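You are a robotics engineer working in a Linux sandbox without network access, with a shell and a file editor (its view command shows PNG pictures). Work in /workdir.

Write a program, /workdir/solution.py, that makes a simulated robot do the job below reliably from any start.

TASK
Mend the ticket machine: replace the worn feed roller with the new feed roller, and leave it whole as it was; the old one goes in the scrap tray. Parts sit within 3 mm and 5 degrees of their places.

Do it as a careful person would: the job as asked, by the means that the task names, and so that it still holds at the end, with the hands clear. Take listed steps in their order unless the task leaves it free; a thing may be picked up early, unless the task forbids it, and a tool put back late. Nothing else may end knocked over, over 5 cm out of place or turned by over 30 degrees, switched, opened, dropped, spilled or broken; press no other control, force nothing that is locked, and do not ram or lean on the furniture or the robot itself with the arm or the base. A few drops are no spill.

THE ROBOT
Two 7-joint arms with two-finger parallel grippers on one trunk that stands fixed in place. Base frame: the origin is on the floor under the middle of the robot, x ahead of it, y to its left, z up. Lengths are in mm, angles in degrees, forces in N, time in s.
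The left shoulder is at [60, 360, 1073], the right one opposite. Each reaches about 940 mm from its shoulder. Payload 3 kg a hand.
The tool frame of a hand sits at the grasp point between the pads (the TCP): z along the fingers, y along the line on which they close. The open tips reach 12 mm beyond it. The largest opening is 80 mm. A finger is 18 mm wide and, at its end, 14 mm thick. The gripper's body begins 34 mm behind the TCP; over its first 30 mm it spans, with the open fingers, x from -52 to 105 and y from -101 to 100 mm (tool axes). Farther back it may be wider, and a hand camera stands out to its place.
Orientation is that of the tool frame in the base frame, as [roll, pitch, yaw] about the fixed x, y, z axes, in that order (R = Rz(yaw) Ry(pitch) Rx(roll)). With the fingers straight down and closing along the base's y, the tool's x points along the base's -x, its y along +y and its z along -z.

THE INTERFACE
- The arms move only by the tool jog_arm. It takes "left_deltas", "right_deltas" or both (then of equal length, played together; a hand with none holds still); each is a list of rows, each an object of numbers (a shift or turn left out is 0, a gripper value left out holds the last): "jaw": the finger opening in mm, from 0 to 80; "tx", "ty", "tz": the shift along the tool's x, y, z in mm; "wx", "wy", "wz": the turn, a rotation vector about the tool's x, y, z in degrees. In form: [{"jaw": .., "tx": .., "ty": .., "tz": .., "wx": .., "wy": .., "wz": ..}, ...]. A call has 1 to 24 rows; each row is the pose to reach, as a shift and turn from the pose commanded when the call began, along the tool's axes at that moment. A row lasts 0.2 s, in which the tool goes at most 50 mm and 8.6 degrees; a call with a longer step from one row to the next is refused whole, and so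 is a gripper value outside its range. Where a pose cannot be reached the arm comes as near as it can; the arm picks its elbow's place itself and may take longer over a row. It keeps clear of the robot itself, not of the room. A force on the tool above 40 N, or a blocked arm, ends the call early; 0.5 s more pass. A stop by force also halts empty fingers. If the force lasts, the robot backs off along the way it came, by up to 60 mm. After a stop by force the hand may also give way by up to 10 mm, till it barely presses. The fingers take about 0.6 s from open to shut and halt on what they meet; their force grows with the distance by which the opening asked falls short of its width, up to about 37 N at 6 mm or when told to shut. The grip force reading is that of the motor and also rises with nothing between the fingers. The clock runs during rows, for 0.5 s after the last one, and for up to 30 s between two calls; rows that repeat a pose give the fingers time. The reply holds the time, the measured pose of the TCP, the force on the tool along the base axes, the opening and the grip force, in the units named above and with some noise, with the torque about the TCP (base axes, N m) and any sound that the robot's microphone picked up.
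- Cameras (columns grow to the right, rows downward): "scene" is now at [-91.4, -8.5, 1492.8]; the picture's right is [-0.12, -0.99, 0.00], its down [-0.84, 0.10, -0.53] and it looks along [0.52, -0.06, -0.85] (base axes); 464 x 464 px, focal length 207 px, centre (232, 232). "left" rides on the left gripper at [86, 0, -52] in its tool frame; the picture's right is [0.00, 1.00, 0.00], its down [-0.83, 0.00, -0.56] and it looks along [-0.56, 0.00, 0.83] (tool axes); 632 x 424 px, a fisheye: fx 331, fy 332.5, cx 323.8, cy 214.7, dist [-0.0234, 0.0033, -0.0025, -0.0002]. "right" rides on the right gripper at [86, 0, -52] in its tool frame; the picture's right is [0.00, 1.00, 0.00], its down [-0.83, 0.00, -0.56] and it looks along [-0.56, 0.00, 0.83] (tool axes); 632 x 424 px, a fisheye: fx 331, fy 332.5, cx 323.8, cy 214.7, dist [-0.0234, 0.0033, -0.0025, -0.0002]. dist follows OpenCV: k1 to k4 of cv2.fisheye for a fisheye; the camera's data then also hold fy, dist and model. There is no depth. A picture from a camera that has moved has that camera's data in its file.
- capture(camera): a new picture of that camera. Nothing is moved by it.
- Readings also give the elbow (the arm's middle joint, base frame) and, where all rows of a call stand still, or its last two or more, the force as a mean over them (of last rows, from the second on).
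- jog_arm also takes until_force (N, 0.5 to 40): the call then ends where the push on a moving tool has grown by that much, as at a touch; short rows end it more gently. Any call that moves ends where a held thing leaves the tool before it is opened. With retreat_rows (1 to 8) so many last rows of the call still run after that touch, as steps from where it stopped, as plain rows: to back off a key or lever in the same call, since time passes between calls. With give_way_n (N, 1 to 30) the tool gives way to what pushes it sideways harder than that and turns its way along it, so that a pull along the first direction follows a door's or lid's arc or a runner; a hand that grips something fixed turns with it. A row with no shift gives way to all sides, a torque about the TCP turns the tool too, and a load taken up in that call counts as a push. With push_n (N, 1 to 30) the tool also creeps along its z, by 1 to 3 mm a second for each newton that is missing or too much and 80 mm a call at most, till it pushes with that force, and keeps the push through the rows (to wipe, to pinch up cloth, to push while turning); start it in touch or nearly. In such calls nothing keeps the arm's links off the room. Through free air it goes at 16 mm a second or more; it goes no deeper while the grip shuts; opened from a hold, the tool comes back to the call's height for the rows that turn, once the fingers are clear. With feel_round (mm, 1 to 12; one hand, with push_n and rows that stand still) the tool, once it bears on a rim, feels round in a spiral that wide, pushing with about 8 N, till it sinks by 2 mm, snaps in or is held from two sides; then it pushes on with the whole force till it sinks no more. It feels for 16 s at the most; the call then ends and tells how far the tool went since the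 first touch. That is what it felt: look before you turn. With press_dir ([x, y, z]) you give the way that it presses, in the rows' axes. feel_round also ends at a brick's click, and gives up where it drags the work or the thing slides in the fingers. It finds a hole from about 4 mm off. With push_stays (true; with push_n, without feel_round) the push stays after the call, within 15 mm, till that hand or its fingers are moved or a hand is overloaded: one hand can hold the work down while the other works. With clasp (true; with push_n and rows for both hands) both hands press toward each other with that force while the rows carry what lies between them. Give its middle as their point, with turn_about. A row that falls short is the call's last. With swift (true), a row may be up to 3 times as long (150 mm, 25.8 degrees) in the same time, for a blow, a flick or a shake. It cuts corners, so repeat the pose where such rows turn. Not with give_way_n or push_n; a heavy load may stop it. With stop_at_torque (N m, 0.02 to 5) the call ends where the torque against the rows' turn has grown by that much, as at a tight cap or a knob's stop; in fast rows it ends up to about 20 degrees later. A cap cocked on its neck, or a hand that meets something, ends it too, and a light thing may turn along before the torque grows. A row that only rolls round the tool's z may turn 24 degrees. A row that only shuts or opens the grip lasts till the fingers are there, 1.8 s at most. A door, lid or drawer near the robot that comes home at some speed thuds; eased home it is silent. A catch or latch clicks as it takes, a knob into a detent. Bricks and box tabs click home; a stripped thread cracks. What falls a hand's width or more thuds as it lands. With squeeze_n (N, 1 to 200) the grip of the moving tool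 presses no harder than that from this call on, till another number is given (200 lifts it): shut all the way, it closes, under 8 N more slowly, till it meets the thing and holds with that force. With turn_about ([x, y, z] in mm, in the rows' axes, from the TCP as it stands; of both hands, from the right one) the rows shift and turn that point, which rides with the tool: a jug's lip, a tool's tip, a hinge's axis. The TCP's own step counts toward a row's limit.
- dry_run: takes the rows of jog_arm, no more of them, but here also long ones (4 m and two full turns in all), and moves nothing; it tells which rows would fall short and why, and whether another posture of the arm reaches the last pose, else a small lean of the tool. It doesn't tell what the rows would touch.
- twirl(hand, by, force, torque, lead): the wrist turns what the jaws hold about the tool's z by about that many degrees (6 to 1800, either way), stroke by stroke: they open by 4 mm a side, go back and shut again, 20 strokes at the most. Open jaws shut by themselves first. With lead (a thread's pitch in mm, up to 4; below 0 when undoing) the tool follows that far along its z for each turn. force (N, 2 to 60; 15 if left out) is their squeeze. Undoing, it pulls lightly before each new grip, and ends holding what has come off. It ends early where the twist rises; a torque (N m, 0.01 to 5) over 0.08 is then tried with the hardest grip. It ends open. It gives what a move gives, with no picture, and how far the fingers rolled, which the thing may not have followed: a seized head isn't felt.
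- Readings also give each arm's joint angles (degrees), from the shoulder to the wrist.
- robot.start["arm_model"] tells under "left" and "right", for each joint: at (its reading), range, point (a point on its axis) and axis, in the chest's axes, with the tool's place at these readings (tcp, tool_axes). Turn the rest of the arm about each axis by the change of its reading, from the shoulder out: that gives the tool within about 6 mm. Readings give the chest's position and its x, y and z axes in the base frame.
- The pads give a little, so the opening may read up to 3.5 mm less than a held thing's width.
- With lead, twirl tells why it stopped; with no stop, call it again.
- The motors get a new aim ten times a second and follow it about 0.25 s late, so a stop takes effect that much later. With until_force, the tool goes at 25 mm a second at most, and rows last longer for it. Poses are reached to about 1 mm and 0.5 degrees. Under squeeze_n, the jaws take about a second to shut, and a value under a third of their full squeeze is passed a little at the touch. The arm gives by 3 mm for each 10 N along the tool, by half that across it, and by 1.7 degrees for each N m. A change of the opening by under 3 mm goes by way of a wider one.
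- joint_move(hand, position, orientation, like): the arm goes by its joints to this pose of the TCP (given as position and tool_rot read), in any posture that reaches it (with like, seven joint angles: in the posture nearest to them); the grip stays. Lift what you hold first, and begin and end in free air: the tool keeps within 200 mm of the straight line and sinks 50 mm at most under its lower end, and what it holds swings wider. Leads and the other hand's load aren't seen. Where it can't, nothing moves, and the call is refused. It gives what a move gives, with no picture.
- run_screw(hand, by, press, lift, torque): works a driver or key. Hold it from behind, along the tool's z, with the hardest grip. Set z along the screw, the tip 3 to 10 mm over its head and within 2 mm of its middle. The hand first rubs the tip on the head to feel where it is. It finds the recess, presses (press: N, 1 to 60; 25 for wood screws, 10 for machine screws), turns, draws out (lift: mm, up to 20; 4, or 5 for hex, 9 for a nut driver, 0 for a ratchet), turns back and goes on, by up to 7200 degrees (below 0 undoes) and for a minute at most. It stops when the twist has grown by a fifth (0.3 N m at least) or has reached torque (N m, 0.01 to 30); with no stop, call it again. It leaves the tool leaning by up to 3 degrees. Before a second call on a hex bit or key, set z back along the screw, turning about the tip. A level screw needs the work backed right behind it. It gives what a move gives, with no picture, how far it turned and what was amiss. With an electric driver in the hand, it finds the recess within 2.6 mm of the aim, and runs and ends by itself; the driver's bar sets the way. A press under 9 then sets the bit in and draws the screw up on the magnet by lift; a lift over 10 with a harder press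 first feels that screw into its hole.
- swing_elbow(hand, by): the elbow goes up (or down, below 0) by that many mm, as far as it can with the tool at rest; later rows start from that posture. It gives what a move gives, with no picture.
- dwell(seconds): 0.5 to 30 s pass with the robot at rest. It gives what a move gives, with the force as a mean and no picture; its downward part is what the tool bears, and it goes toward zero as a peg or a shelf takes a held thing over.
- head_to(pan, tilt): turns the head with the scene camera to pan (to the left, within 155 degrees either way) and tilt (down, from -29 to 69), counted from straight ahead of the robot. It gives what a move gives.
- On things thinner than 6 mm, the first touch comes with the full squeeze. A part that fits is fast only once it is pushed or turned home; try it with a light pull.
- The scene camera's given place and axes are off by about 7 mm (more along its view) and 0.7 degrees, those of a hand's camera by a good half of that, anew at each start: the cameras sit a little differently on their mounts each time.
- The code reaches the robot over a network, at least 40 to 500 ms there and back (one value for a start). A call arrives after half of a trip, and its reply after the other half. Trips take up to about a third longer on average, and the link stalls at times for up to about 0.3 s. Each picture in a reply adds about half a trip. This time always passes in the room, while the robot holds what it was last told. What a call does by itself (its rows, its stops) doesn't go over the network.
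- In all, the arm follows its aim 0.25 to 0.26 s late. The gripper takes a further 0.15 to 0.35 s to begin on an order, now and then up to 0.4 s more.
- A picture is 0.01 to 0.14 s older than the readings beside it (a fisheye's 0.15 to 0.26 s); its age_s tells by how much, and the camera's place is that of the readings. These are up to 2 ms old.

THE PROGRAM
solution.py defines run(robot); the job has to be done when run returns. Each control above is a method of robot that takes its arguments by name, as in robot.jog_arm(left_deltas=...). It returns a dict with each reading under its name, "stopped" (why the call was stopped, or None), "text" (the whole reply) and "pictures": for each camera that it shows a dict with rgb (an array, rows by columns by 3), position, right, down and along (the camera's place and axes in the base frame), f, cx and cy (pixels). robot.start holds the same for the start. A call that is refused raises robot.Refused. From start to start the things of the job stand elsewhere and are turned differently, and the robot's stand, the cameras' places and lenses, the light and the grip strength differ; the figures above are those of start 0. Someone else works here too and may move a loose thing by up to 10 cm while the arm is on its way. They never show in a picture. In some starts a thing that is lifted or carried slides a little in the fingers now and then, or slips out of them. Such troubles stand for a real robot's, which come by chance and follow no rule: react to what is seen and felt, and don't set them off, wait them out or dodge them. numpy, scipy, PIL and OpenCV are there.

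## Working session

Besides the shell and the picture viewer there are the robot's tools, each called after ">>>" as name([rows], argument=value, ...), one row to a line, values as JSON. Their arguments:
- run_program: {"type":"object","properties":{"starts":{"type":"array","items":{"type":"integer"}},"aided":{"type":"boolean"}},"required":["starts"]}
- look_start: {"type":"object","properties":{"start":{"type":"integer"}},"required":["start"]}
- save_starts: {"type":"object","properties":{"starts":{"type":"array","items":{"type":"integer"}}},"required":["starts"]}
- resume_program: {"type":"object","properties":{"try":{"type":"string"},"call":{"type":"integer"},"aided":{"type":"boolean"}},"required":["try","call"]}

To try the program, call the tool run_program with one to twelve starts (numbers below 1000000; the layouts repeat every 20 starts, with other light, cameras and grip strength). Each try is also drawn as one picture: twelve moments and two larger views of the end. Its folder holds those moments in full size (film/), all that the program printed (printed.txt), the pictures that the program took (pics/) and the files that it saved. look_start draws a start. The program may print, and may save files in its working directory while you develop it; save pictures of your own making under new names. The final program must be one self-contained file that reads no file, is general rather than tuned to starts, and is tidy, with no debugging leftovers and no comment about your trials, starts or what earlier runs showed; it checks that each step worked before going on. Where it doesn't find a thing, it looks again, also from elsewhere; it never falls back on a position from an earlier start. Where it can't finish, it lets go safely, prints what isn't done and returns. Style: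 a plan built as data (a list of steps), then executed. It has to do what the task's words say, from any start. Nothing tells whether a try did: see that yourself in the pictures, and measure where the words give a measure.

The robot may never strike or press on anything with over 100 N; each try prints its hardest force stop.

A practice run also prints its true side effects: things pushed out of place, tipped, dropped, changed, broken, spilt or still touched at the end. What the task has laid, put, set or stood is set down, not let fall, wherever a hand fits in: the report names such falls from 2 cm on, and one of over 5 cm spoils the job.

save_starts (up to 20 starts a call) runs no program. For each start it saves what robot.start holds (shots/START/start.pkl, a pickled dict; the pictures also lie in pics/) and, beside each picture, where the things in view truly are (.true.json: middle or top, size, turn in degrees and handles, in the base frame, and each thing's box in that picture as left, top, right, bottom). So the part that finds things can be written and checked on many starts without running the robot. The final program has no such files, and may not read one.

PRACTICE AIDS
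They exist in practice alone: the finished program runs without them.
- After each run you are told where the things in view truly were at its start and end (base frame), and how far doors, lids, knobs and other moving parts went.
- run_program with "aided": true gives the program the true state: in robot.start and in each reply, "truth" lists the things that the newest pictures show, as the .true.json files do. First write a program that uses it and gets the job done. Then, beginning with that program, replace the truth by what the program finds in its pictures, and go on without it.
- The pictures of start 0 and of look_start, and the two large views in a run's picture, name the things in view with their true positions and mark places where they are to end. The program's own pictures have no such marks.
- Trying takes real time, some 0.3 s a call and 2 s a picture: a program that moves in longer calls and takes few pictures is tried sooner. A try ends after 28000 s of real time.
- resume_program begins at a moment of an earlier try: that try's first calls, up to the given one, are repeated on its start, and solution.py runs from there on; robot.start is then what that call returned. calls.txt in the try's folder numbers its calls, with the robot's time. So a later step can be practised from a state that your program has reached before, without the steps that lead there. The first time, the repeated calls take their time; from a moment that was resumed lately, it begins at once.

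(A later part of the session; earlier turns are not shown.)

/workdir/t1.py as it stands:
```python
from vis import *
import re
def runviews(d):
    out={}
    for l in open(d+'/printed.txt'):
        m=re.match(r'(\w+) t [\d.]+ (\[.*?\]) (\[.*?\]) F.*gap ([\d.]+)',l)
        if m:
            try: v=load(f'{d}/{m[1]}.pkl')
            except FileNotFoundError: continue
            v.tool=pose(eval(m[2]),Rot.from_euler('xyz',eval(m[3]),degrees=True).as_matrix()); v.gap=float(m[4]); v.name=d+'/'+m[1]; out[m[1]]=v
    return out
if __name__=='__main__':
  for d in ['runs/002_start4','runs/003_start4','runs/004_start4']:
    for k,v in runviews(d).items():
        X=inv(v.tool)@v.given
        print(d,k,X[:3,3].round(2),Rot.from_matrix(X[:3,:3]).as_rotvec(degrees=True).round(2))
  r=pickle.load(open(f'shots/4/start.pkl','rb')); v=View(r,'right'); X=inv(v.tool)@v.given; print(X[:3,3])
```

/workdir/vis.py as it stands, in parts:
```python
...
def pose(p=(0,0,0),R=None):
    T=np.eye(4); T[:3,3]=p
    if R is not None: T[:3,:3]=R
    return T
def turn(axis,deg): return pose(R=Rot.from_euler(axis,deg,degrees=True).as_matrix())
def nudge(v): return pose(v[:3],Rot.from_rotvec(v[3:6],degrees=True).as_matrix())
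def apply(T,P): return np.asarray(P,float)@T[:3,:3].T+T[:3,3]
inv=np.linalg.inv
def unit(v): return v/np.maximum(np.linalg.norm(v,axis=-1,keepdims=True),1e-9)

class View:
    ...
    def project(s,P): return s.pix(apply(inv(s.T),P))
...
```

```bash
cd /workdir; cat >> vis.py <<'E'

class Box:
    def __init__(s,lo,hi,look=None,round=0.): s.lo=np.array(lo,float); s.hi=np.array(hi,float); s.look=look; s.round=round
    def hit(s,o,d):
        d=np.where(np.abs(d)<1e-9,1e-9,d); m=0.3*s.round+0.05
        a=(s.lo+m-o)/d; b=(s.hi-m-o)/d
        t0=np.minimum(a,b).max(-1); t1=np.maximum(a,b).min(-1)
        return np.where((t0<t1)&(t1>0),t0,np.inf)
    def outline(s,eye,n=None):
        P=[];N=[];c=(s.lo+s.hi)/2; h=(s.hi-s.lo)/2-s.round; e=eye-c
        for k in range(3):
            i,j=(k+1)%3,(k+2)%3
            for a in (-1,1):
                for b in (-1,1):
                    q=np.zeros(3); q[i]=a*h[i]; q[j]=b*h[j]; v=e-q
                    if (a*v[i]>0)==(b*v[j]>0): continue
                    m=np.zeros(3); m[i],m[j]=v[j],-v[i]; m=unit(m)*np.sign(a*m[i]+b*m[j])
                    cnt=n or int(np.clip(h[k],3,30))
                    pts=np.tile(c+q+s.round*m,(cnt,1)); pts[:,k]+=np.linspace(-1,1,cnt)*max(h[k]-1.2,0.5*h[k])
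                    P.append(pts); N.append(np.tile(m,(cnt,1)))
        return np.vstack(P),np.vstack(N)
class Cyl:
    "along y"
    def __init__(s,y0,y1,r,look=None,x=0,z=0): s.y0,s.y1,s.r,s.look=y0,y1,r,look; s.c=np.array([x,0,z],float)
    def hit(s,o,d):
        o=o-s.c; d=np.where(np.abs(d)<1e-9,1e-9,d); r=s.r-0.05
        A=d[...,0]**2+d[...,2]**2; B=(o[...,0]*d[...,0]+o[...,2]*d[...,2])/A; D=B*B-(o[...,0]**2+o[...,2]**2-r*r)/A
        w=np.sqrt(np.maximum(D,0)); a=(s.y0+.05-o[...,1])/d[...,1]; b=(s.y1-.05-o[...,1])/d[...,1]
        t0=np.maximum(-B-w,np.minimum(a,b)); t1=np.minimum(-B+w,np.maximum(a,b))
        return np.where((D>0)&(t0<t1)&(t1>0),t0,np.inf)
    def outline(s,eye,n=None):
        e=eye-s.c; D=np.hypot(e[0],e[2]); a0=np.arctan2(e[2],e[0]); da=np.arccos(min(s.r/D,1.)); P=[];N=[]
        ring=lambda a: np.c_[np.cos(a),0*a,np.sin(a)]
        cnt=n or int(np.clip((s.y1-s.y0)/2,2,40)); m=min(1.2,(s.y1-s.y0)/3)
        for a in (a0-da,a0+da):
            u=ring(np.full(cnt,a)); P.append(u*s.r+np.outer(np.linspace(s.y0+m,s.y1-m,cnt),[0,1,0])); N.append(u)
        for y,sg in ((s.y0,-1),(s.y1,1)):
            facing=sg*(e[1]-y)>0
            a=a0+(np.pi+np.linspace(-.85,.85,14)*(np.pi-da) if facing else np.linspace(-.85,.85,14)*da)
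            u=ring(a); q=u*s.r+[0,y,0]; m_=unit(np.cross(np.cross(u,[0,1,0]),e-q))
            m_*=np.sign(np.sum(m_*(u+[0,sg,0]),1))[:,None]
            P.append(q); N.append(m_)
        return np.vstack(P)+s.c,np.vstack(N)
def first_hit(o,d,scene):
    best=np.full(len(d),np.inf)
    for solids,T in scene:
        Ti=inv(T); oo=apply(Ti,o); dd=d@Ti[:3,:3].T
        for so in solids: best=np.minimum(best,so.hit(oo,dd))
    return best
def draw(v,scene,sc=4,box=None):
    im=(255*(v.rgb[:,:,::-1]/255.)**0.6).astype(np.uint8); im=cv2.resize(im,None,fx=sc,fy=sc,interpolation=cv2.INTER_CUBIC)
    o=v.T[:3,3]
    for solids,T in scene:
        for so in solids:
            P,N=so.outline(apply(inv(T),o)); W=apply(T,P+0.1*N); L=np.linalg.norm(W-o,axis=1)
            ok=first_hit(o,unit(W-o),scene)>L-0.5
            for u in v.project(apply(T,P))[ok]:
                cv2.circle(im,tuple(np.round(((u+.5)*sc-.5)*16).astype(int)),20,(0,0,255),-1,cv2.LINE_AA,4)
    if box: im=im[box[1]*sc:box[3]*sc,box[0]*sc:box[2]*sc]
    return im
E
cat > t2.py <<'E'
from t1 import *
V={}
for d in ['runs/002_start4','runs/003_start4','runs/004_start4']:
    for k,v in runviews(d).items(): V[d[5:8]+k]=v
M=pose([428.8,-150.5,831])@turn('z',-2.2)
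clip=[Box([-16.5,-8.5,-10],[16.5,8.5,10],'green',1.)]
mach=[Box([-40,-70,-51],[110,70,-15],'steel',1)]+[Box([-13,y-5,-15],[13,y+5,12],'black') for y in (-49.5,49.5)]+[Cyl(-40,40,25,'white',x=80,z=13)]
roller=[Cyl(-40,40,8,'black'),Cyl(-44,44,5),Cyl(-54.5,60,3),Cyl(60.5,65.5,8.5)]
if __name__=='__main__':
  scene=[(mach,M),(clip,M@pose([0,49.5,15])),(clip,M@pose([0,-49.5,15])),(roller,M)]
  ims=[draw(V[k],scene,2,(100,50,560,400)) for k in ['002v0','002v5','003v0','003v1']]
  cv2.imwrite('a.png',np.vstack([np.hstack(ims[:2]),np.hstack(ims[2:])]))
E
python3 t2.py
```

```text
(no output)
```

View /workdir/a.png

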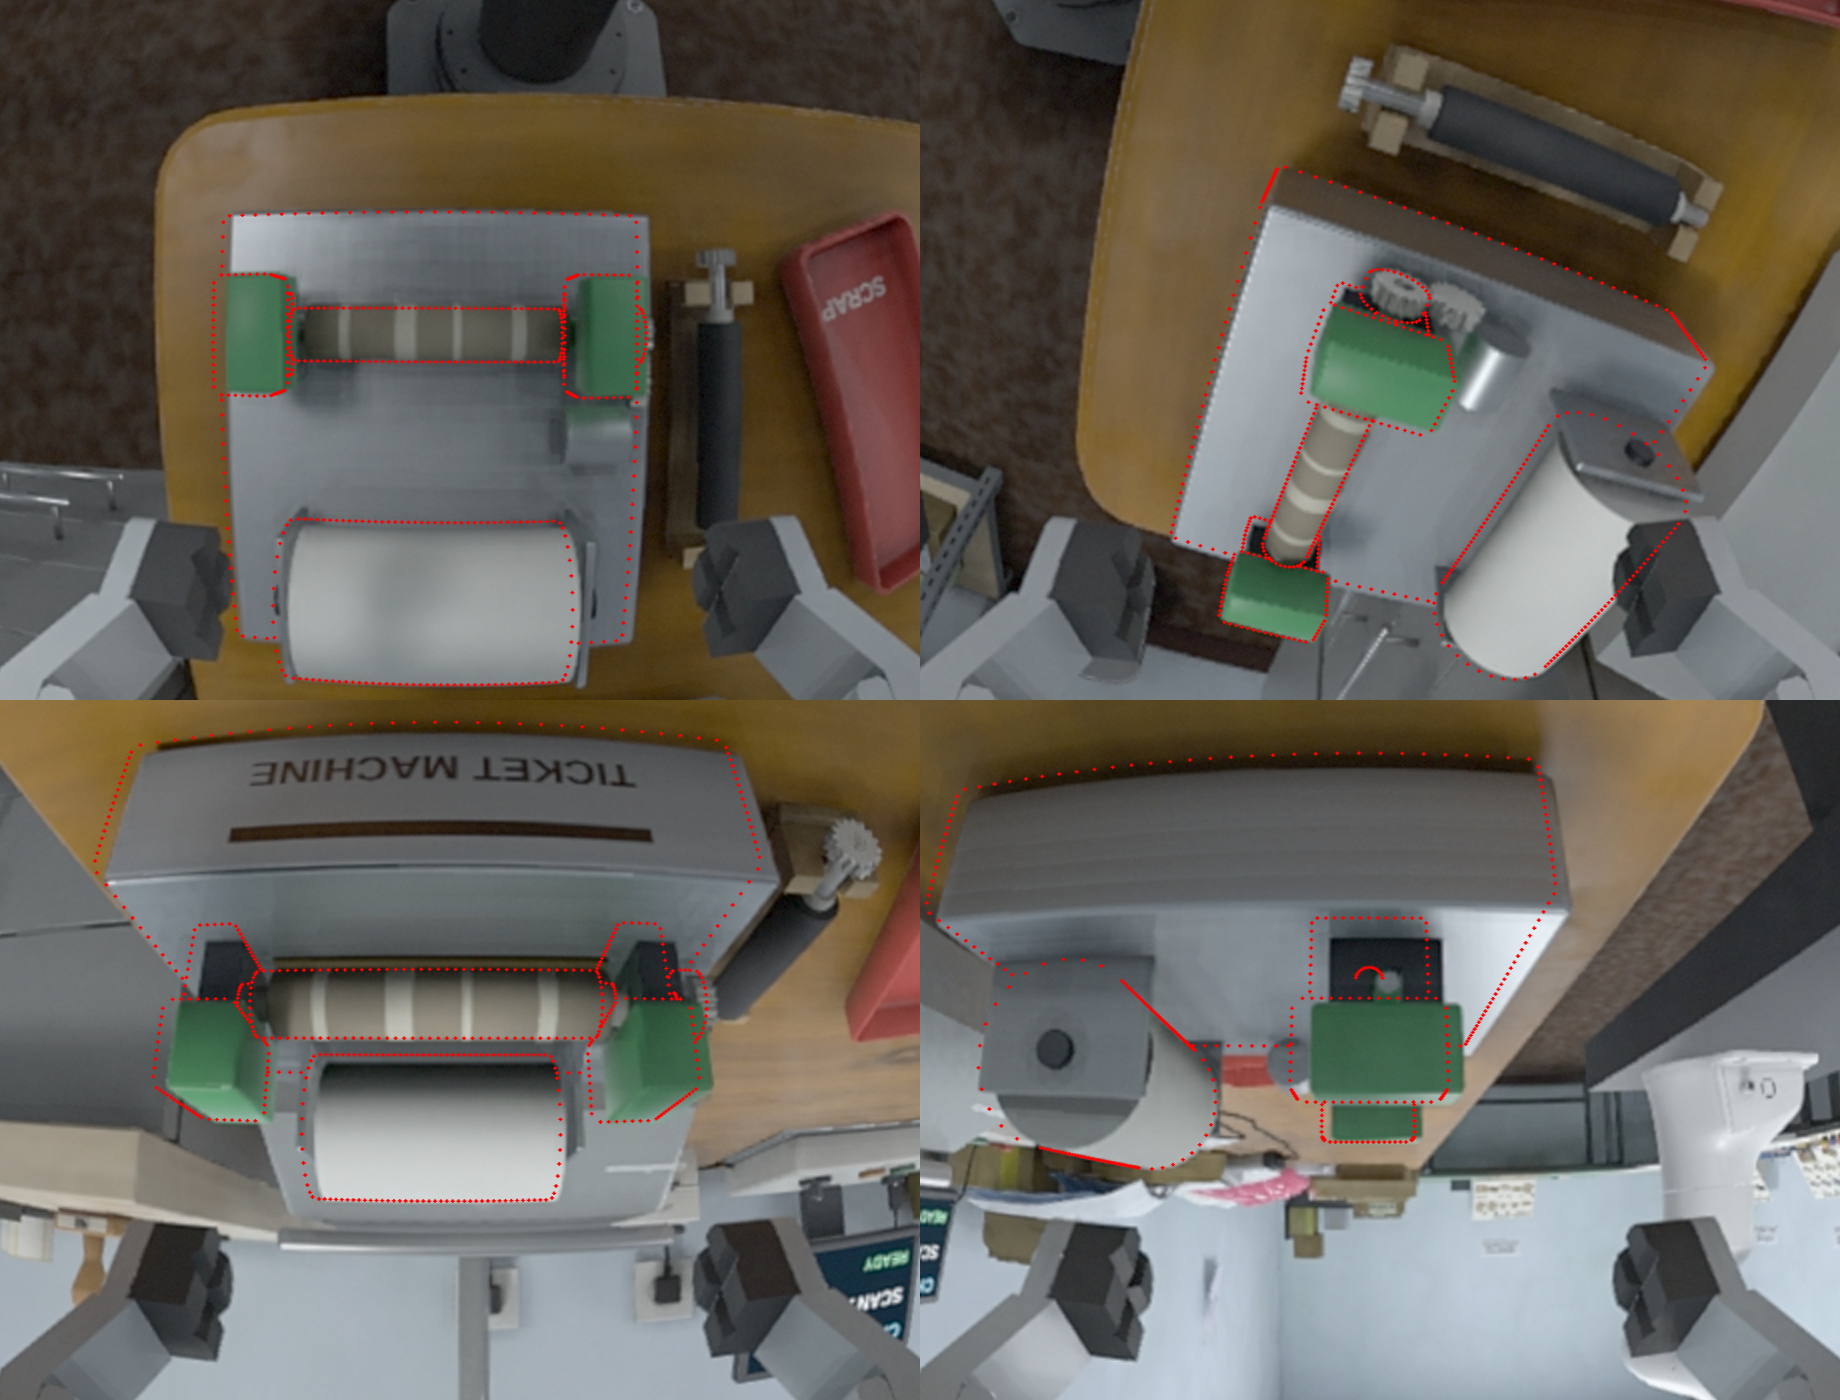

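```bash
cd /workdir; cat >> vis.py <<'E'

def channel(rgb,look):
    r,g,b=rgb[...,0],rgb[...,1],rgb[...,2]
    if look=='green': return g-(r+b)/2-np.maximum(r-b,0)/2
    if look=='red': return r-2*g+b
    if look=='black': return -(r+g+b)/3
    if look=='rubber': return -r
    if look=='white': return b
    if look=='steel': return b-r
def find_edges(v,uv,n,look,reach):
    t=np.arange(-reach-2,reach+2.01,.5)
    xy=uv[:,None]+t[None,:,None]*n[:,None]
    ch=channel(v.rgb,look); tan=np.c_[-n[:,1],n[:,0]][:,None]
    pr=sum(map_coordinates(ch,[(xy+k*tan)[...,1],(xy+k*tan)[...,0]],order=1,mode='nearest') for k in (-1,0,1))/3
    g=-gaussian_filter1d(pr,1.5,axis=1,order=1,mode='nearest')*2
    sc=g*np.exp(-.5*(t/(reach*.9))**2); i=np.clip(np.argmax(sc[:,3:-3],1)+3,1,len(t)-2); k=np.arange(len(uv))
    for _ in range(2): i=np.clip(i+(g[k,i+1]>g[k,i])*1-(g[k,i-1]>g[k,i])*1,1,len(t)-2)
    a,b,c=g[k,i-1],g[k,i],g[k,i+1]
    off=t[i]+.25*np.clip((a-c)/np.minimum(a-2*b+c,-1e-6),-1,1)
    return off,np.where((b>=a)&(b>=c),b,0)
def hand_solids(gap):
    g=gap/2
    return [Box([-10,g-1,-10],[10,g+15,11]),Box([-10,-g-15,-10],[10,-g+1,11]),Box([-12,g+4,-40],[12,g+27,-6]),Box([-12,-g-27,-40],[12,-g-4,-6]),Box([-22,-101,-100],[22,101,-35])]
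E
cat > t3.py <<'E'
from t2 import *
import sys
def gfit(views,build,p0,free,reaches,verbose=True):
    p=dict(p0)
    def pts(p,v):
        scene,mount=build(p,v); v.mount=mount; o=v.T[:3,3]; out=[]
        for solids,T in scene:
            for so in solids:
                if so.look:
                    P,N=so.outline(apply(inv(T),v.eye0),n=10); out.append((so.look,apply(T,P),N@T[:3,:3].T))
        return scene,out
    for reach in reaches:
        obs=[]
        for v in views:
            v.mount=build(p,v)[1]; v.eye0=v.T[:3,3].copy()
            scene,out=pts(p,v); scene=scene+[(hand_solids(v.gap),v.tool)]; o=v.eye0; ob=[]
            for look,W,N in out:
                uv=v.project(W); n=unit(v.project(W+0.1*N)-uv); L=np.linalg.norm(W-o,axis=1)
                ok=np.ones(len(W),bool)
                for e in (0.15,1.,-1.): 
                    ok&=first_hit(o,unit(W+e*N-o),scene)>L-(0.7 if e>0 else 9)
                ok&=(uv[:,0]>20)&(uv[:,0]<612)&(uv[:,1]>8)&(uv[:,1]<416)
                off,st=find_edges(v,uv,n,look,reach); ok&=st>2.5
                ob.append((uv+off[:,None]*n,n,ok))
            obs.append(ob)
        def res(x,split=False):
            q=dict(p); q.update(zip(free,x)); r=[]
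            for v,ob in zip(views,obs):
                _,out=pts(q,v); rr=[]
                for (look,W,N),(uv,n,ok) in zip(out,ob):
                    if len(W)!=len(uv): rr.append(np.zeros(ok.sum())); continue
                    rr.append(np.sum((v.project(W)-uv)*n,1)[ok]+q.get('b_'+look,0))
                r.append(np.concatenate(rr))
            return r if split else np.concatenate(r+[0.01*(x-[p0[k] for k in free])])
        x=np.array([p[k] for k in free],float)
        for it in range(2):
            r0=res(x); J=np.array([(res(x+1e-3*e)-r0)/1e-3 for e in np.eye(len(x))]).T; dx=0*x
            for k in range(10):
                w=1/(1+((r0+J@dx)/max(reach/6,.35))**2); dx=-np.linalg.solve(J.T@(J*w[:,None]),J.T@(w*r0))
            x=x+dx
        p.update(zip(free,x))
    if verbose:
        for v,r in zip(views,res(x,True)): print(v.name,len(r),'med|r| %.2f mean %.2f'%(np.median(abs(r)),np.median(r)))
        sd=np.sqrt(np.diag(np.linalg.inv(J.T@(J*w[:,None]))))*.3
        print({k:(round(float(p[k]),2),round(float(s),2)) for k,s in zip(free,sd)})
    return p
def build(p,v):
    M=pose([p['x'],p['y'],p['z']])@turn('z',p['yaw'])
    clip=[Box([-p['cx'],-p['cy'],-p['cz']],[p['cx'],p['cy'],p['cz']],'green',p['cr'])]
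    D=p['deck']
    mach=[Box([p['front'],-p['w'],-51],[p['back'],p['w'],D],p.get('steel'),1)]+[Box([-p['px'],y-p['py'],D],[p['px'],y+p['py'],p['pz']],p.get('post')) for y in (-p['ps'],p['ps'])]+[Cyl(-40,40,25,x=80,z=13)]
    roller=[Cyl(-40,40,8),Cyl(-44,44,5),Cyl(-54.5,60,3),Cyl(60.5,65.5,8.5)]
    scene=[(mach,M),(clip,M@pose([0,p['cs'],15])),(roller,M)]
    if '004' not in v.name: scene.append((clip,M@pose([0,-p['cs'],15])))
    return scene,nudge([p['m%d'%i] for i in range(6)])
p0=dict(x=428.8,y=-150.5,z=831,yaw=-2.2,cx=16.5,cy=8.5,cz=10,cr=1,cs=49.5,deck=-13,front=-40,back=110,w=70,px=13,py=5,pz=12,ps=49.5,b_green=0,b_black=0,b_steel=0,**{'m%d'%i:0 for i in range(6)})
m=['m%d'%i for i in range(6)]
if __name__=='__main__':
  views=[V[k] for k in ['002v%d'%i for i in range(9)]+['003v0','003v1','003v2']]
  p=gfit(views,build,p0,['x','y','z','yaw']+m,[14,8,4,2])
  p=gfit(views,build,p,['x','y','z','yaw','cx','cy','cz','cs','b_green']+m,[3,2,2])
  p['post']='black'; p['steel']='steel'
  views+=[V['004u%d'%i] for i in (2,3,4,5)]
  p=gfit(views,build,p,['x','y','z','yaw','cx','cy','cz','cs','deck','front','back','w','px','py','pz','ps']+m,[6,4,3,2,2])
  pickle.dump(p,open('p4.pkl','wb'))
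  ims=[]
  for k in ['002v0','002v5','003v0','003v1','004u2','004u5']:
    sc,V[k].mount=build(p,V[k]); ims.append(draw(V[k],sc,2,(100,50,560,350)))
  cv2.imwrite('a.png',np.vstack([np.hstack(ims[:2]),np.hstack(ims[2:4]),np.hstack(ims[4:])]))
E
time python3 t3.py
```

```text
runs/002_start4/v0 105 med|r| 0.45 mean 0.41
runs/002_start4/v1 99 med|r| 0.53 mean 0.37
runs/002_start4/v2 104 med|r| 0.65 mean 0.59
runs/002_start4/v3 91 med|r| 0.86 mean 0.66
runs/002_start4/v4 101 med|r| 0.72 mean 0.44
runs/002_start4/v5 115 med|r| 0.37 mean 0.37
runs/002_start4/v6 84 med|r| 0.35 mean 0.31
runs/002_start4/v7 103 med|r| 0.43 mean 0.38
runs/002_start4/v8 76 med|r| 0.44 mean 0.44
runs/003_start4/v0 108 med|r| 0.66 mean 0.66
runs/003_start4/v1 95 med|r| 0.55 mean 0.47
runs/003_start4/v2 115 med|r| 0.44 mean 0.39
{'x': (427.51, 0.01), 'y': (-149.29, 0.02), 'z': (831.07, 0.03), 'yaw': (-2.29, 0.01), 'm0': (-3.61, 0.07), 'm1': (-0.76, 0.05), 'm2': (-0.98, 0.04), 'm3': (0.05, 0.02), 'm4': (0.41, 0.02), 'm5': (-0.13, 0.01)}
runs/002_start4/v0 113 med|r| 0.21 mean 0.01
runs/002_start4/v1 104 med|r| 0.31 mean -0.15
runs/002_start4/v2 112 med|r| 0.20 mean 0.03
runs/002_start4/v3 97 med|r| 0.31 mean 0.12
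runs/002_start4/v4 102 med|r| 0.23 mean -0.03
runs/002_start4/v5 116 med|r| 0.28 mean 0.06
runs/002_start4/v6 85 med|r| 0.24 mean -0.06
runs/002_start4/v7 103 med|r| 0.41 mean -0.17
runs/002_start4/v8 80 med|r| 0.20 mean 0.17
runs/003_start4/v0 110 med|r| 0.38 mean -0.16
runs/003_start4/v1 95 med|r| 0.29 mean 0.04
runs/003_start4/v2 114 med|r| 0.22 mean -0.09
{'x': (427.71, 0.01), 'y': (-149.32, 0.01), 'z': (831.16, 0.02), 'yaw': (-2.4, 0.01), 'cx': (16.1, 0.02), 'cy': (8.01, 0.02), 'cz': (9.78, 0.03), 'cs': (49.53, 0.01), 'b_green': (0.18, 0.06), 'm0': (-3.28, 0.05), 'm1': (-0.69, 0.04), 'm2': (0.19, 0.04), 'm3': (0.0, 0.01), 'm4': (0.28, 0.02), 'm5': (-0.11, 0.01)}
runs/002_start4/v0 145 med|r| 0.24 mean -0.04
runs/002_start4/v1 143 med|r| 0.35 mean -0.20
runs/002_start4/v2 196 med|r| 0.31 mean 0.12
runs/002_start4/v3 127 med|r| 0.26 mean 0.07
runs/002_start4/v4 133 med|r| 0.28 mean -0.09
runs/002_start4/v5 187 med|r| 0.32 mean -0.03
runs/002_start4/v6 167 med|r| 0.31 mean -0.04
runs/002_start4/v7 169 med|r| 0.37 mean -0.01
runs/002_start4/v8 137 med|r| 0.31 mean 0.09
runs/003_start4/v0 174 med|r| 0.29 mean 0.07
runs/003_start4/v1 142 med|r| 0.25 mean 0.01
runs/003_start4/v2 166 med|r| 0.38 mean -0.12
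runs/004_start4/u2 152 med|r| 0.36 mean 0.28
runs/004_start4/u3 83 med|r| 0.29 mean -0.19
runs/004_start4/u4 120 med|r| 0.39 mean -0.28
runs/004_start4/u5 126 med|r| 0.27 mean 0.11
{'x': (427.78, 0.01), 'y': (-149.37, 0.01), 'z': (831.24, 0.02), 'yaw': (-2.37, 0.01), 'cx': (16.12, 0.01), 'cy': (8.04, 0.01), 'cz': (9.76, 0.01), 'cs': (49.55, 0.01), 'deck': (-11.41, 0.03), 'front': (-39.51, 0.02), 'back': (109.62, 0.04), 'w': (69.71, 0.02), 'px': (12.78, 0.01), 'py': (4.78, 0.02), 'pz': (10.58, 0.04), 'ps': (49.49, 0.02), 'm0': (-3.13, 0.03), 'm1': (-0.62, 0.03), 'm2': (-0.03, 0.03), 'm3': (0.0, 0.01), 'm4': (0.24, 0.01), 'm5': (-0.13, 0.01)}
real	0m37.443s
user	0m35.245s
sys	0m1.096s
```

View /workdir/a.png

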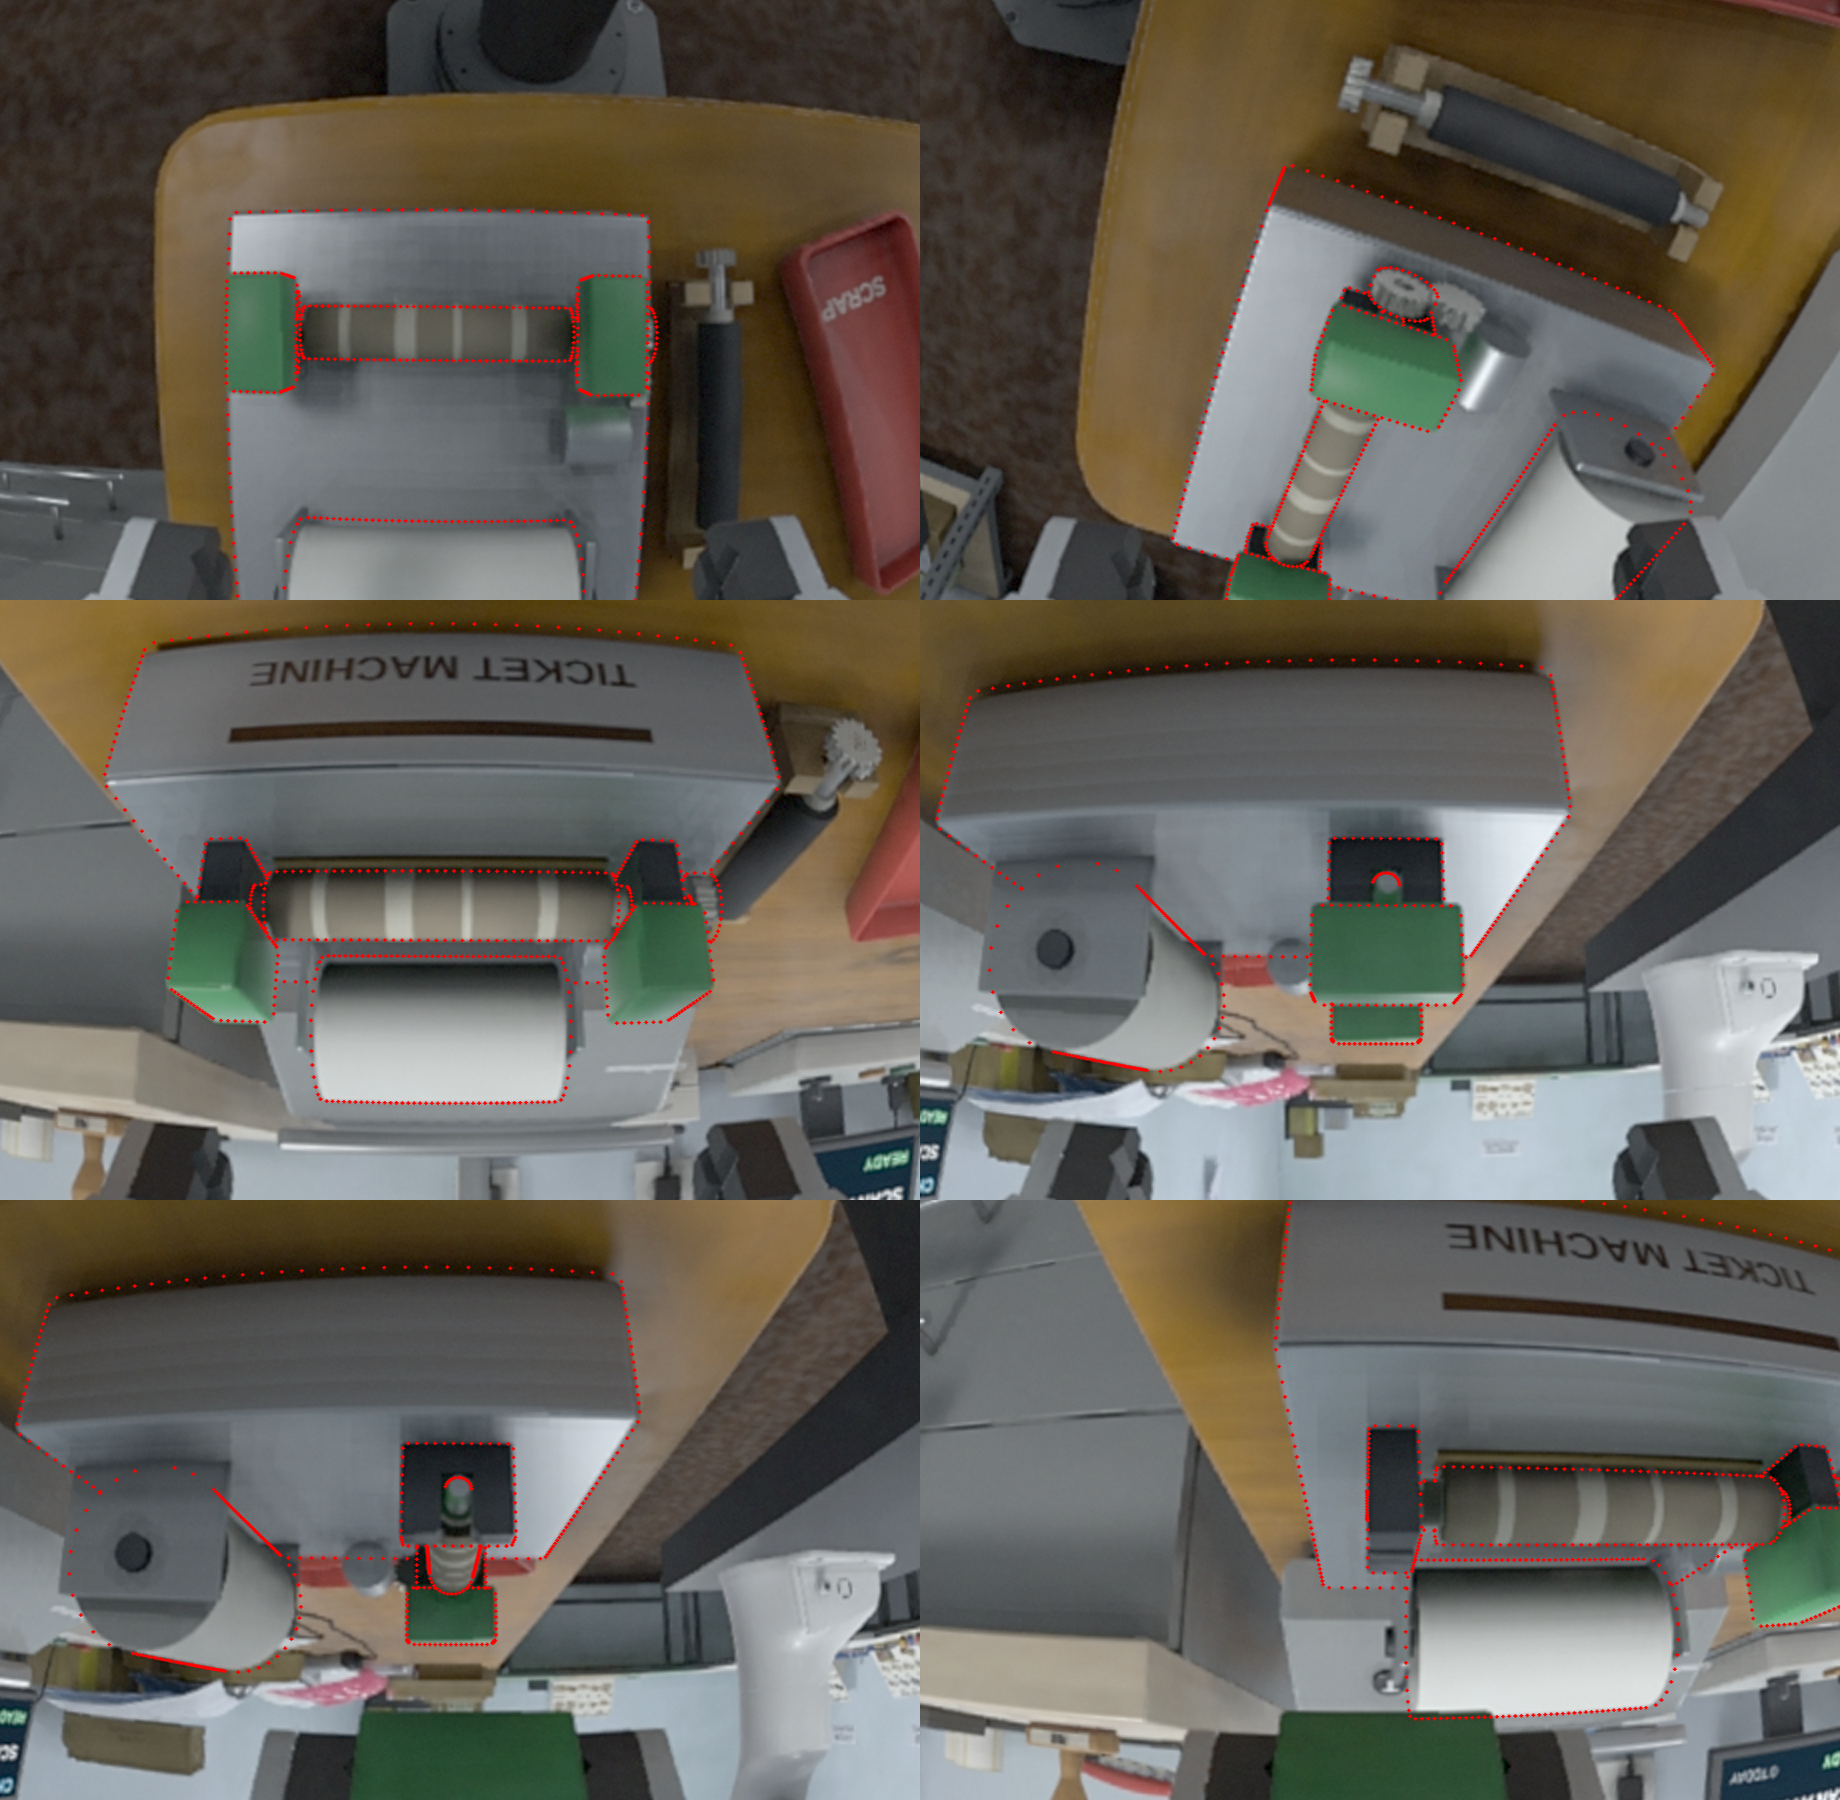

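```bash
cd /workdir; cat > lib2.py <<'E'
import numpy as np, cv2, pickle
from scipy.spatial.transform import Rotation as Rot
def pose(p=(0,0,0),R=None):
    T=np.eye(4); T[:3,3]=p
    if R is not None: T[:3,:3]=R
    return T
def turn(axis,deg): return pose(R=Rot.from_euler(axis,deg,degrees=True).as_matrix())
inv=np.linalg.inv
DOWN=turn('y',180)
def vec(T): return np.r_[T[:3,3],Rot.from_matrix(T[:3,:3]).as_rotvec(degrees=True)]
np.set_printoptions(precision=2,suppress=True,linewidth=200)
class Hand:
    def __init__(s,robot,side): s.r=robot; s.side=side; s.last=robot.start
    @property
    def T(s): return pose(s.last[s.side+'_position'],Rot.from_euler('xyz',s.last[s.side+'_tool_rot'],degrees=True).as_matrix())
    def rows(s,vs,jaw=None,**kw):
        rows=[dict(zip(['tx','ty','tz','wx','wy','wz'],map(float,v))) for v in vs]
        if jaw is not None:
            for r in rows: r['jaw']=float(jaw)
        s.last=s.r.jog_arm(**{s.side+'_deltas':rows},**kw); return s.last
    def go(s,T,jaw=None,step=45,hold=0,**kw):
        while True:
            v=vec(inv(s.T)@T); n=int(max(1,np.ceil(np.linalg.norm(v[:3])/step),np.ceil(np.linalg.norm(v[3:])/8)))
            m=min(n,24-hold)
            s.rows([v*i/n for i in list(range(1,m+1))+[m]*hold],jaw,**kw)
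            if m==n or s.last['stopped']: return s.last
    def rel(s,d,n=1,hold=0,jaw=None,**kw):
        v=np.r_[s.T[:3,:3].T@np.array(d,float),0,0,0]
        return s.rows([v*i/n for i in list(range(1,n+1))+[n]*hold],jaw,**kw)
    def rep(s,tag='',ref=None):
        l=s.last; h=s.side
        print(tag,'t',l['time'],vec(s.T@DOWN) if ref is None else np.r_[ref[:3,:3]@(inv(ref)@s.T)[:3,3],vec(inv(ref)@s.T)[3:]],'F',l.get(h+'_mean force',l[h+'_force']),'T',l[h+'_torque'],'gap',l[h+'_finger_gap'],l[h+'_grip_force'],'stop',l['stopped'],{k:v for k,v in l.items() if not k.startswith(('left','right','chest','head','text','time','stopped','pictures','truth'))})
    def cap(s,name):
        r=s.r.capture(camera=s.side); q=dict(s.last); q.update(r); pickle.dump(q,open(name+'.pkl','wb')); return q
def things(r,name): return [t for t in r['truth'] if name in t['name']]
E
cat > e5.py <<'E'
def run(robot):
    L=Hand(robot,'left'); R=Hand(robot,'right')
    R.go(pose([400,-520,1150])@DOWN)
    M=pose([428.8,-150.5,831])@turn('z',-2.35); G=turn('z',-90)@DOWN
    L.go(M@pose([0,0,120])@G,jaw=30); 
    T=M@pose([0,0,30])@G; L.go(T); L.rep('a',T)
    for i in range(2): L.rel([0,0,0],hold=2); L.rep('wait',T)
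    for i in range(4): L.go(T,hold=1); L.rep('corr',T)
    L.go(M@pose([0,0,-5])@G,step=2,until_force=3); L.rep('paper',M@G); print(L.last['text']); L.rel([0,0,0],hold=2); L.rep('paper',M@G); L.cap('p0')
    L.go(M@pose([0,0,70])@G); L.go(M@pose([-28,0,50])@turn('z',0)@DOWN@pose([0,0,-20]),jaw=5)
    L.go(M@pose([-28,0,-8])@DOWN,step=4,until_force=3); L.rep('deck',M@DOWN); L.rel([0,0,0],hold=2); L.rep('deck',M@DOWN)
    L.rel([0,0,80],2)
    C=M@pose([0,49.5,20])@G
    L.go(pose([0,0,40])@C,jaw=50); L.go(C); L.rep('c',C)
    for i in range(2): L.go(C,hold=1); L.rep('corr',C)
    L.cap('c0')
    L.rel([0,0,0],hold=2,jaw=0); L.rep('grip',C); L.cap('c1'); C=L.T
    for dx,dy in [(0,0),(1,0),(0,1),(0,-2),(2,0)]:
        L.rel([0,0,14],7); L.rep('up',C)
        T=pose([dx,dy,9])@C
        for i in range(3): L.go(T,hold=1)
        L.rep('over %g %g'%(dx,dy),C)
        L.rel([0,0,-12],12,until_force=4); L.rep('touch',C)
        L.rel([0,0,0],hold=2); L.rep('hold',C)
        L.rel([0,0,-8],8,until_force=10); L.rep('push',C)
        L.rel([0,0,0],hold=2); L.rep('hold',C)
E
cat lib2.py e5.py > solution.py
```

```text
(no output)
```

>>> run_program(starts=[4], aided=true)

```text
start 4: the program ran to its end; ended at 111 s after 64 calls; force stops 0; side effects: kiosk clip0 is still touched; picture: runs/006_start4/film.png
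truly, at the start (base frame, mm): ticket machine middle [464.0, -152.0, 824.0], turned -92.0 degrees; new feed roller middle [462.0, -46.0, 799.0], turned -90.0 degrees; bearing clip middle [431.0, -101.0, 846.0], turned -92.0 degrees; bearing clip middle [427.0, -200.0, 846.0], turned -92.0 degrees; worn feed roller middle [428.0, -145.0, 831.0], turned -2.0 degrees; kiosk scrap top [467.0, 45.0, 784.0], turned -71.0 degrees; rubber stamp middle [710.0, -410.0, 909.0], turned -80.0 degrees; parcel scale tare button middle [626.0, -200.0, 844.0], slid to -0.0 (shut 0.0, open 2.0); scrap tray middle [467.0, 45.0, 791.0], turned -71.0 degrees; ink pad middle [730.0, -550.0, 878.0], turned -90.0 degrees; parcel scale middle [745.0, -140.0, 970.0], turned -90.0 degrees; marker pen middle [650.0, -720.0, 879.0], turned -20.0 degrees
truly, at the end (base frame, mm): ticket machine middle [464.0, -152.0, 824.0], turned -93.0 degrees; new feed roller middle [462.0, -46.0, 799.0], turned -90.0 degrees; bearing clip middle [433.0, -101.0, 852.0], turned -92.0 degrees; bearing clip middle [427.0, -200.0, 846.0], turned -93.0 degrees; worn feed roller middle [429.0, -145.0, 831.0], turned -3.0 degrees; kiosk scrap top [467.0, 45.0, 784.0], turned -71.0 degrees; scrap tray middle [467.0, 45.0, 791.0], turned -71.0 degrees; parcel scale tare button middle [626.0, -200.0, 844.0], slid to -0.0 (shut 0.0, open 2.0); parcel scale middle [745.0, -140.0, 970.0], turned -90.0 degrees; rubber stamp middle [710.0, -410.0, 909.0], turned -80.0 degrees; ink pad middle [730.0, -550.0, 878.0], turned -90.0 degrees; marker pen middle [650.0, -720.0, 879.0], turned -20.0 degrees
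truly, parts that move: parcel scale tare button slides from 0 (shut) to 2 (open) mm: -0 at the start, -0 to -0 on the way, -0 at the end
tool got {}
hold t 79.6 [ 0.5  1.1  5.9 -0.1 -0.   0. ] F [0.17, -0.08, 0.71] T [-0.03, -0.04, -0.02] gap 32.4 38.1 stop None {}
push t 81.7 [ 0.6  1.   5.9 -0.1 -0.   0. ] F [0.2, 1.3, 0.9] T [0.03, 0.02, -0.02] gap 32.4 37.7 stop stopped in row 6 (left hand): the force on the tool changed by as much as was asked; the commanded pose now lies on the row's line, as far along as the tool got {}
hold t 83.1 [ 0.6  0.9  5.9 -0.1 -0.   0. ] F [0.05, 0.28, 0.73] T [-0.01, 0.01, -0.01] gap 32.4 38.3 stop None {}
up t 85.4 [ 0.6  1.5 18.5 -0.1 -0.   0. ] F [-0.2, -0.4, -0.2] T [0.03, 0.02, 0.01] gap 32.4 38.1 stop None {}
over 0 -2 t 89.2 [-0.7 -2.1  8.9 -0.1 -0.   0. ] F [0.0, 0.5, -0.3] T [-0.02, -0.01, -0.01] gap 32.4 37.8 stop None {}
touch t 91.4 [-0.5 -1.9  5.8 -0.1 -0.   0. ] F [-0.5, -0.3, -0.7] T [0.04, 0.04, 0.02] gap 32.4 37.9 stop stopped in row 6 (left hand): the force on the tool changed by as much as was asked; the commanded pose now lies on the row's line, as far along as the tool got {}
hold t 92.9 [-0.4 -1.9  5.8 -0.1 -0.   0. ] F [0.06, 0.1, 0.36] T [0.02, -0.03, 0.0] gap 32.4 37.7 stop None {}
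push t 95.3 [ 0.3 -2.7  5.9 -0.1 -0.   0. ] F [-0.2, -0.2, 0.9] T [0.04, -0.03, -0.01] gap 32.4 38.4 stop stopped in row 7 (left hand): the force on the tool changed by as much as was asked; the commanded pose now lies on the row's line, as far along as the tool got {}
hold t 96.8 [ 0.4 -2.7  5.9 -0.1 -0.   0. ] F [-0.24, -0.34, 0.71] T [0.02, -0.01, 0.0] gap 32.4 38.0 stop None {}
up t 99.1 [ 0.4 -2.1 19.  -0.1 -0.   0. ] F [-0.4, -0.6, -0.6] T [-0.01, -0.02, 0.0] gap 32.4 37.7 stop None {}
over 2 0 t 103.0 [1.6 0.2 8.5 0.4 0.  0. ] F [-0.8, 0.4, -0.5] T [-0.02, 0.01, 0.02] gap 32.4 37.8 stop None {}
touch t 105.5 [ 2.4 -0.3  5.8  0.4  0.   0. ] F [-0.2, 0.2, 0.1] T [0.0, 0.02, -0.03] gap 32.4 37.7 stop stopped in row 8 (left hand): the force on the tool changed by as much as was asked; the commanded pose now lies on the row's line, as far along as the tool got {}
hold t 106.9 [ 2.4 -0.3  5.8  0.4  0.   0. ] F [-0.32, 0.1, 0.47] T [0.01, 0.04, -0.02] gap 32.4 38.2 stop None {}
push t 109.0 [ 2.5 -0.4  5.8  0.4  0.   0. ] F [-0.7, 0.9, 1.3] T [-0.03, 0.04, -0.01] gap 32.4 37.7 stop stopped in row 6 (left hand): the force on the tool changed by as much as was asked; the commanded pose now lies on the row's line, as far along as the tool got {}
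hold t 110.5 [ 1.9 -0.4  5.8  0.4  0.1 -0. ] F [0.92, 1.79, 0.74] T [0.0, -0.03, 0.02] gap 32.4 38.1 stop None {}
```

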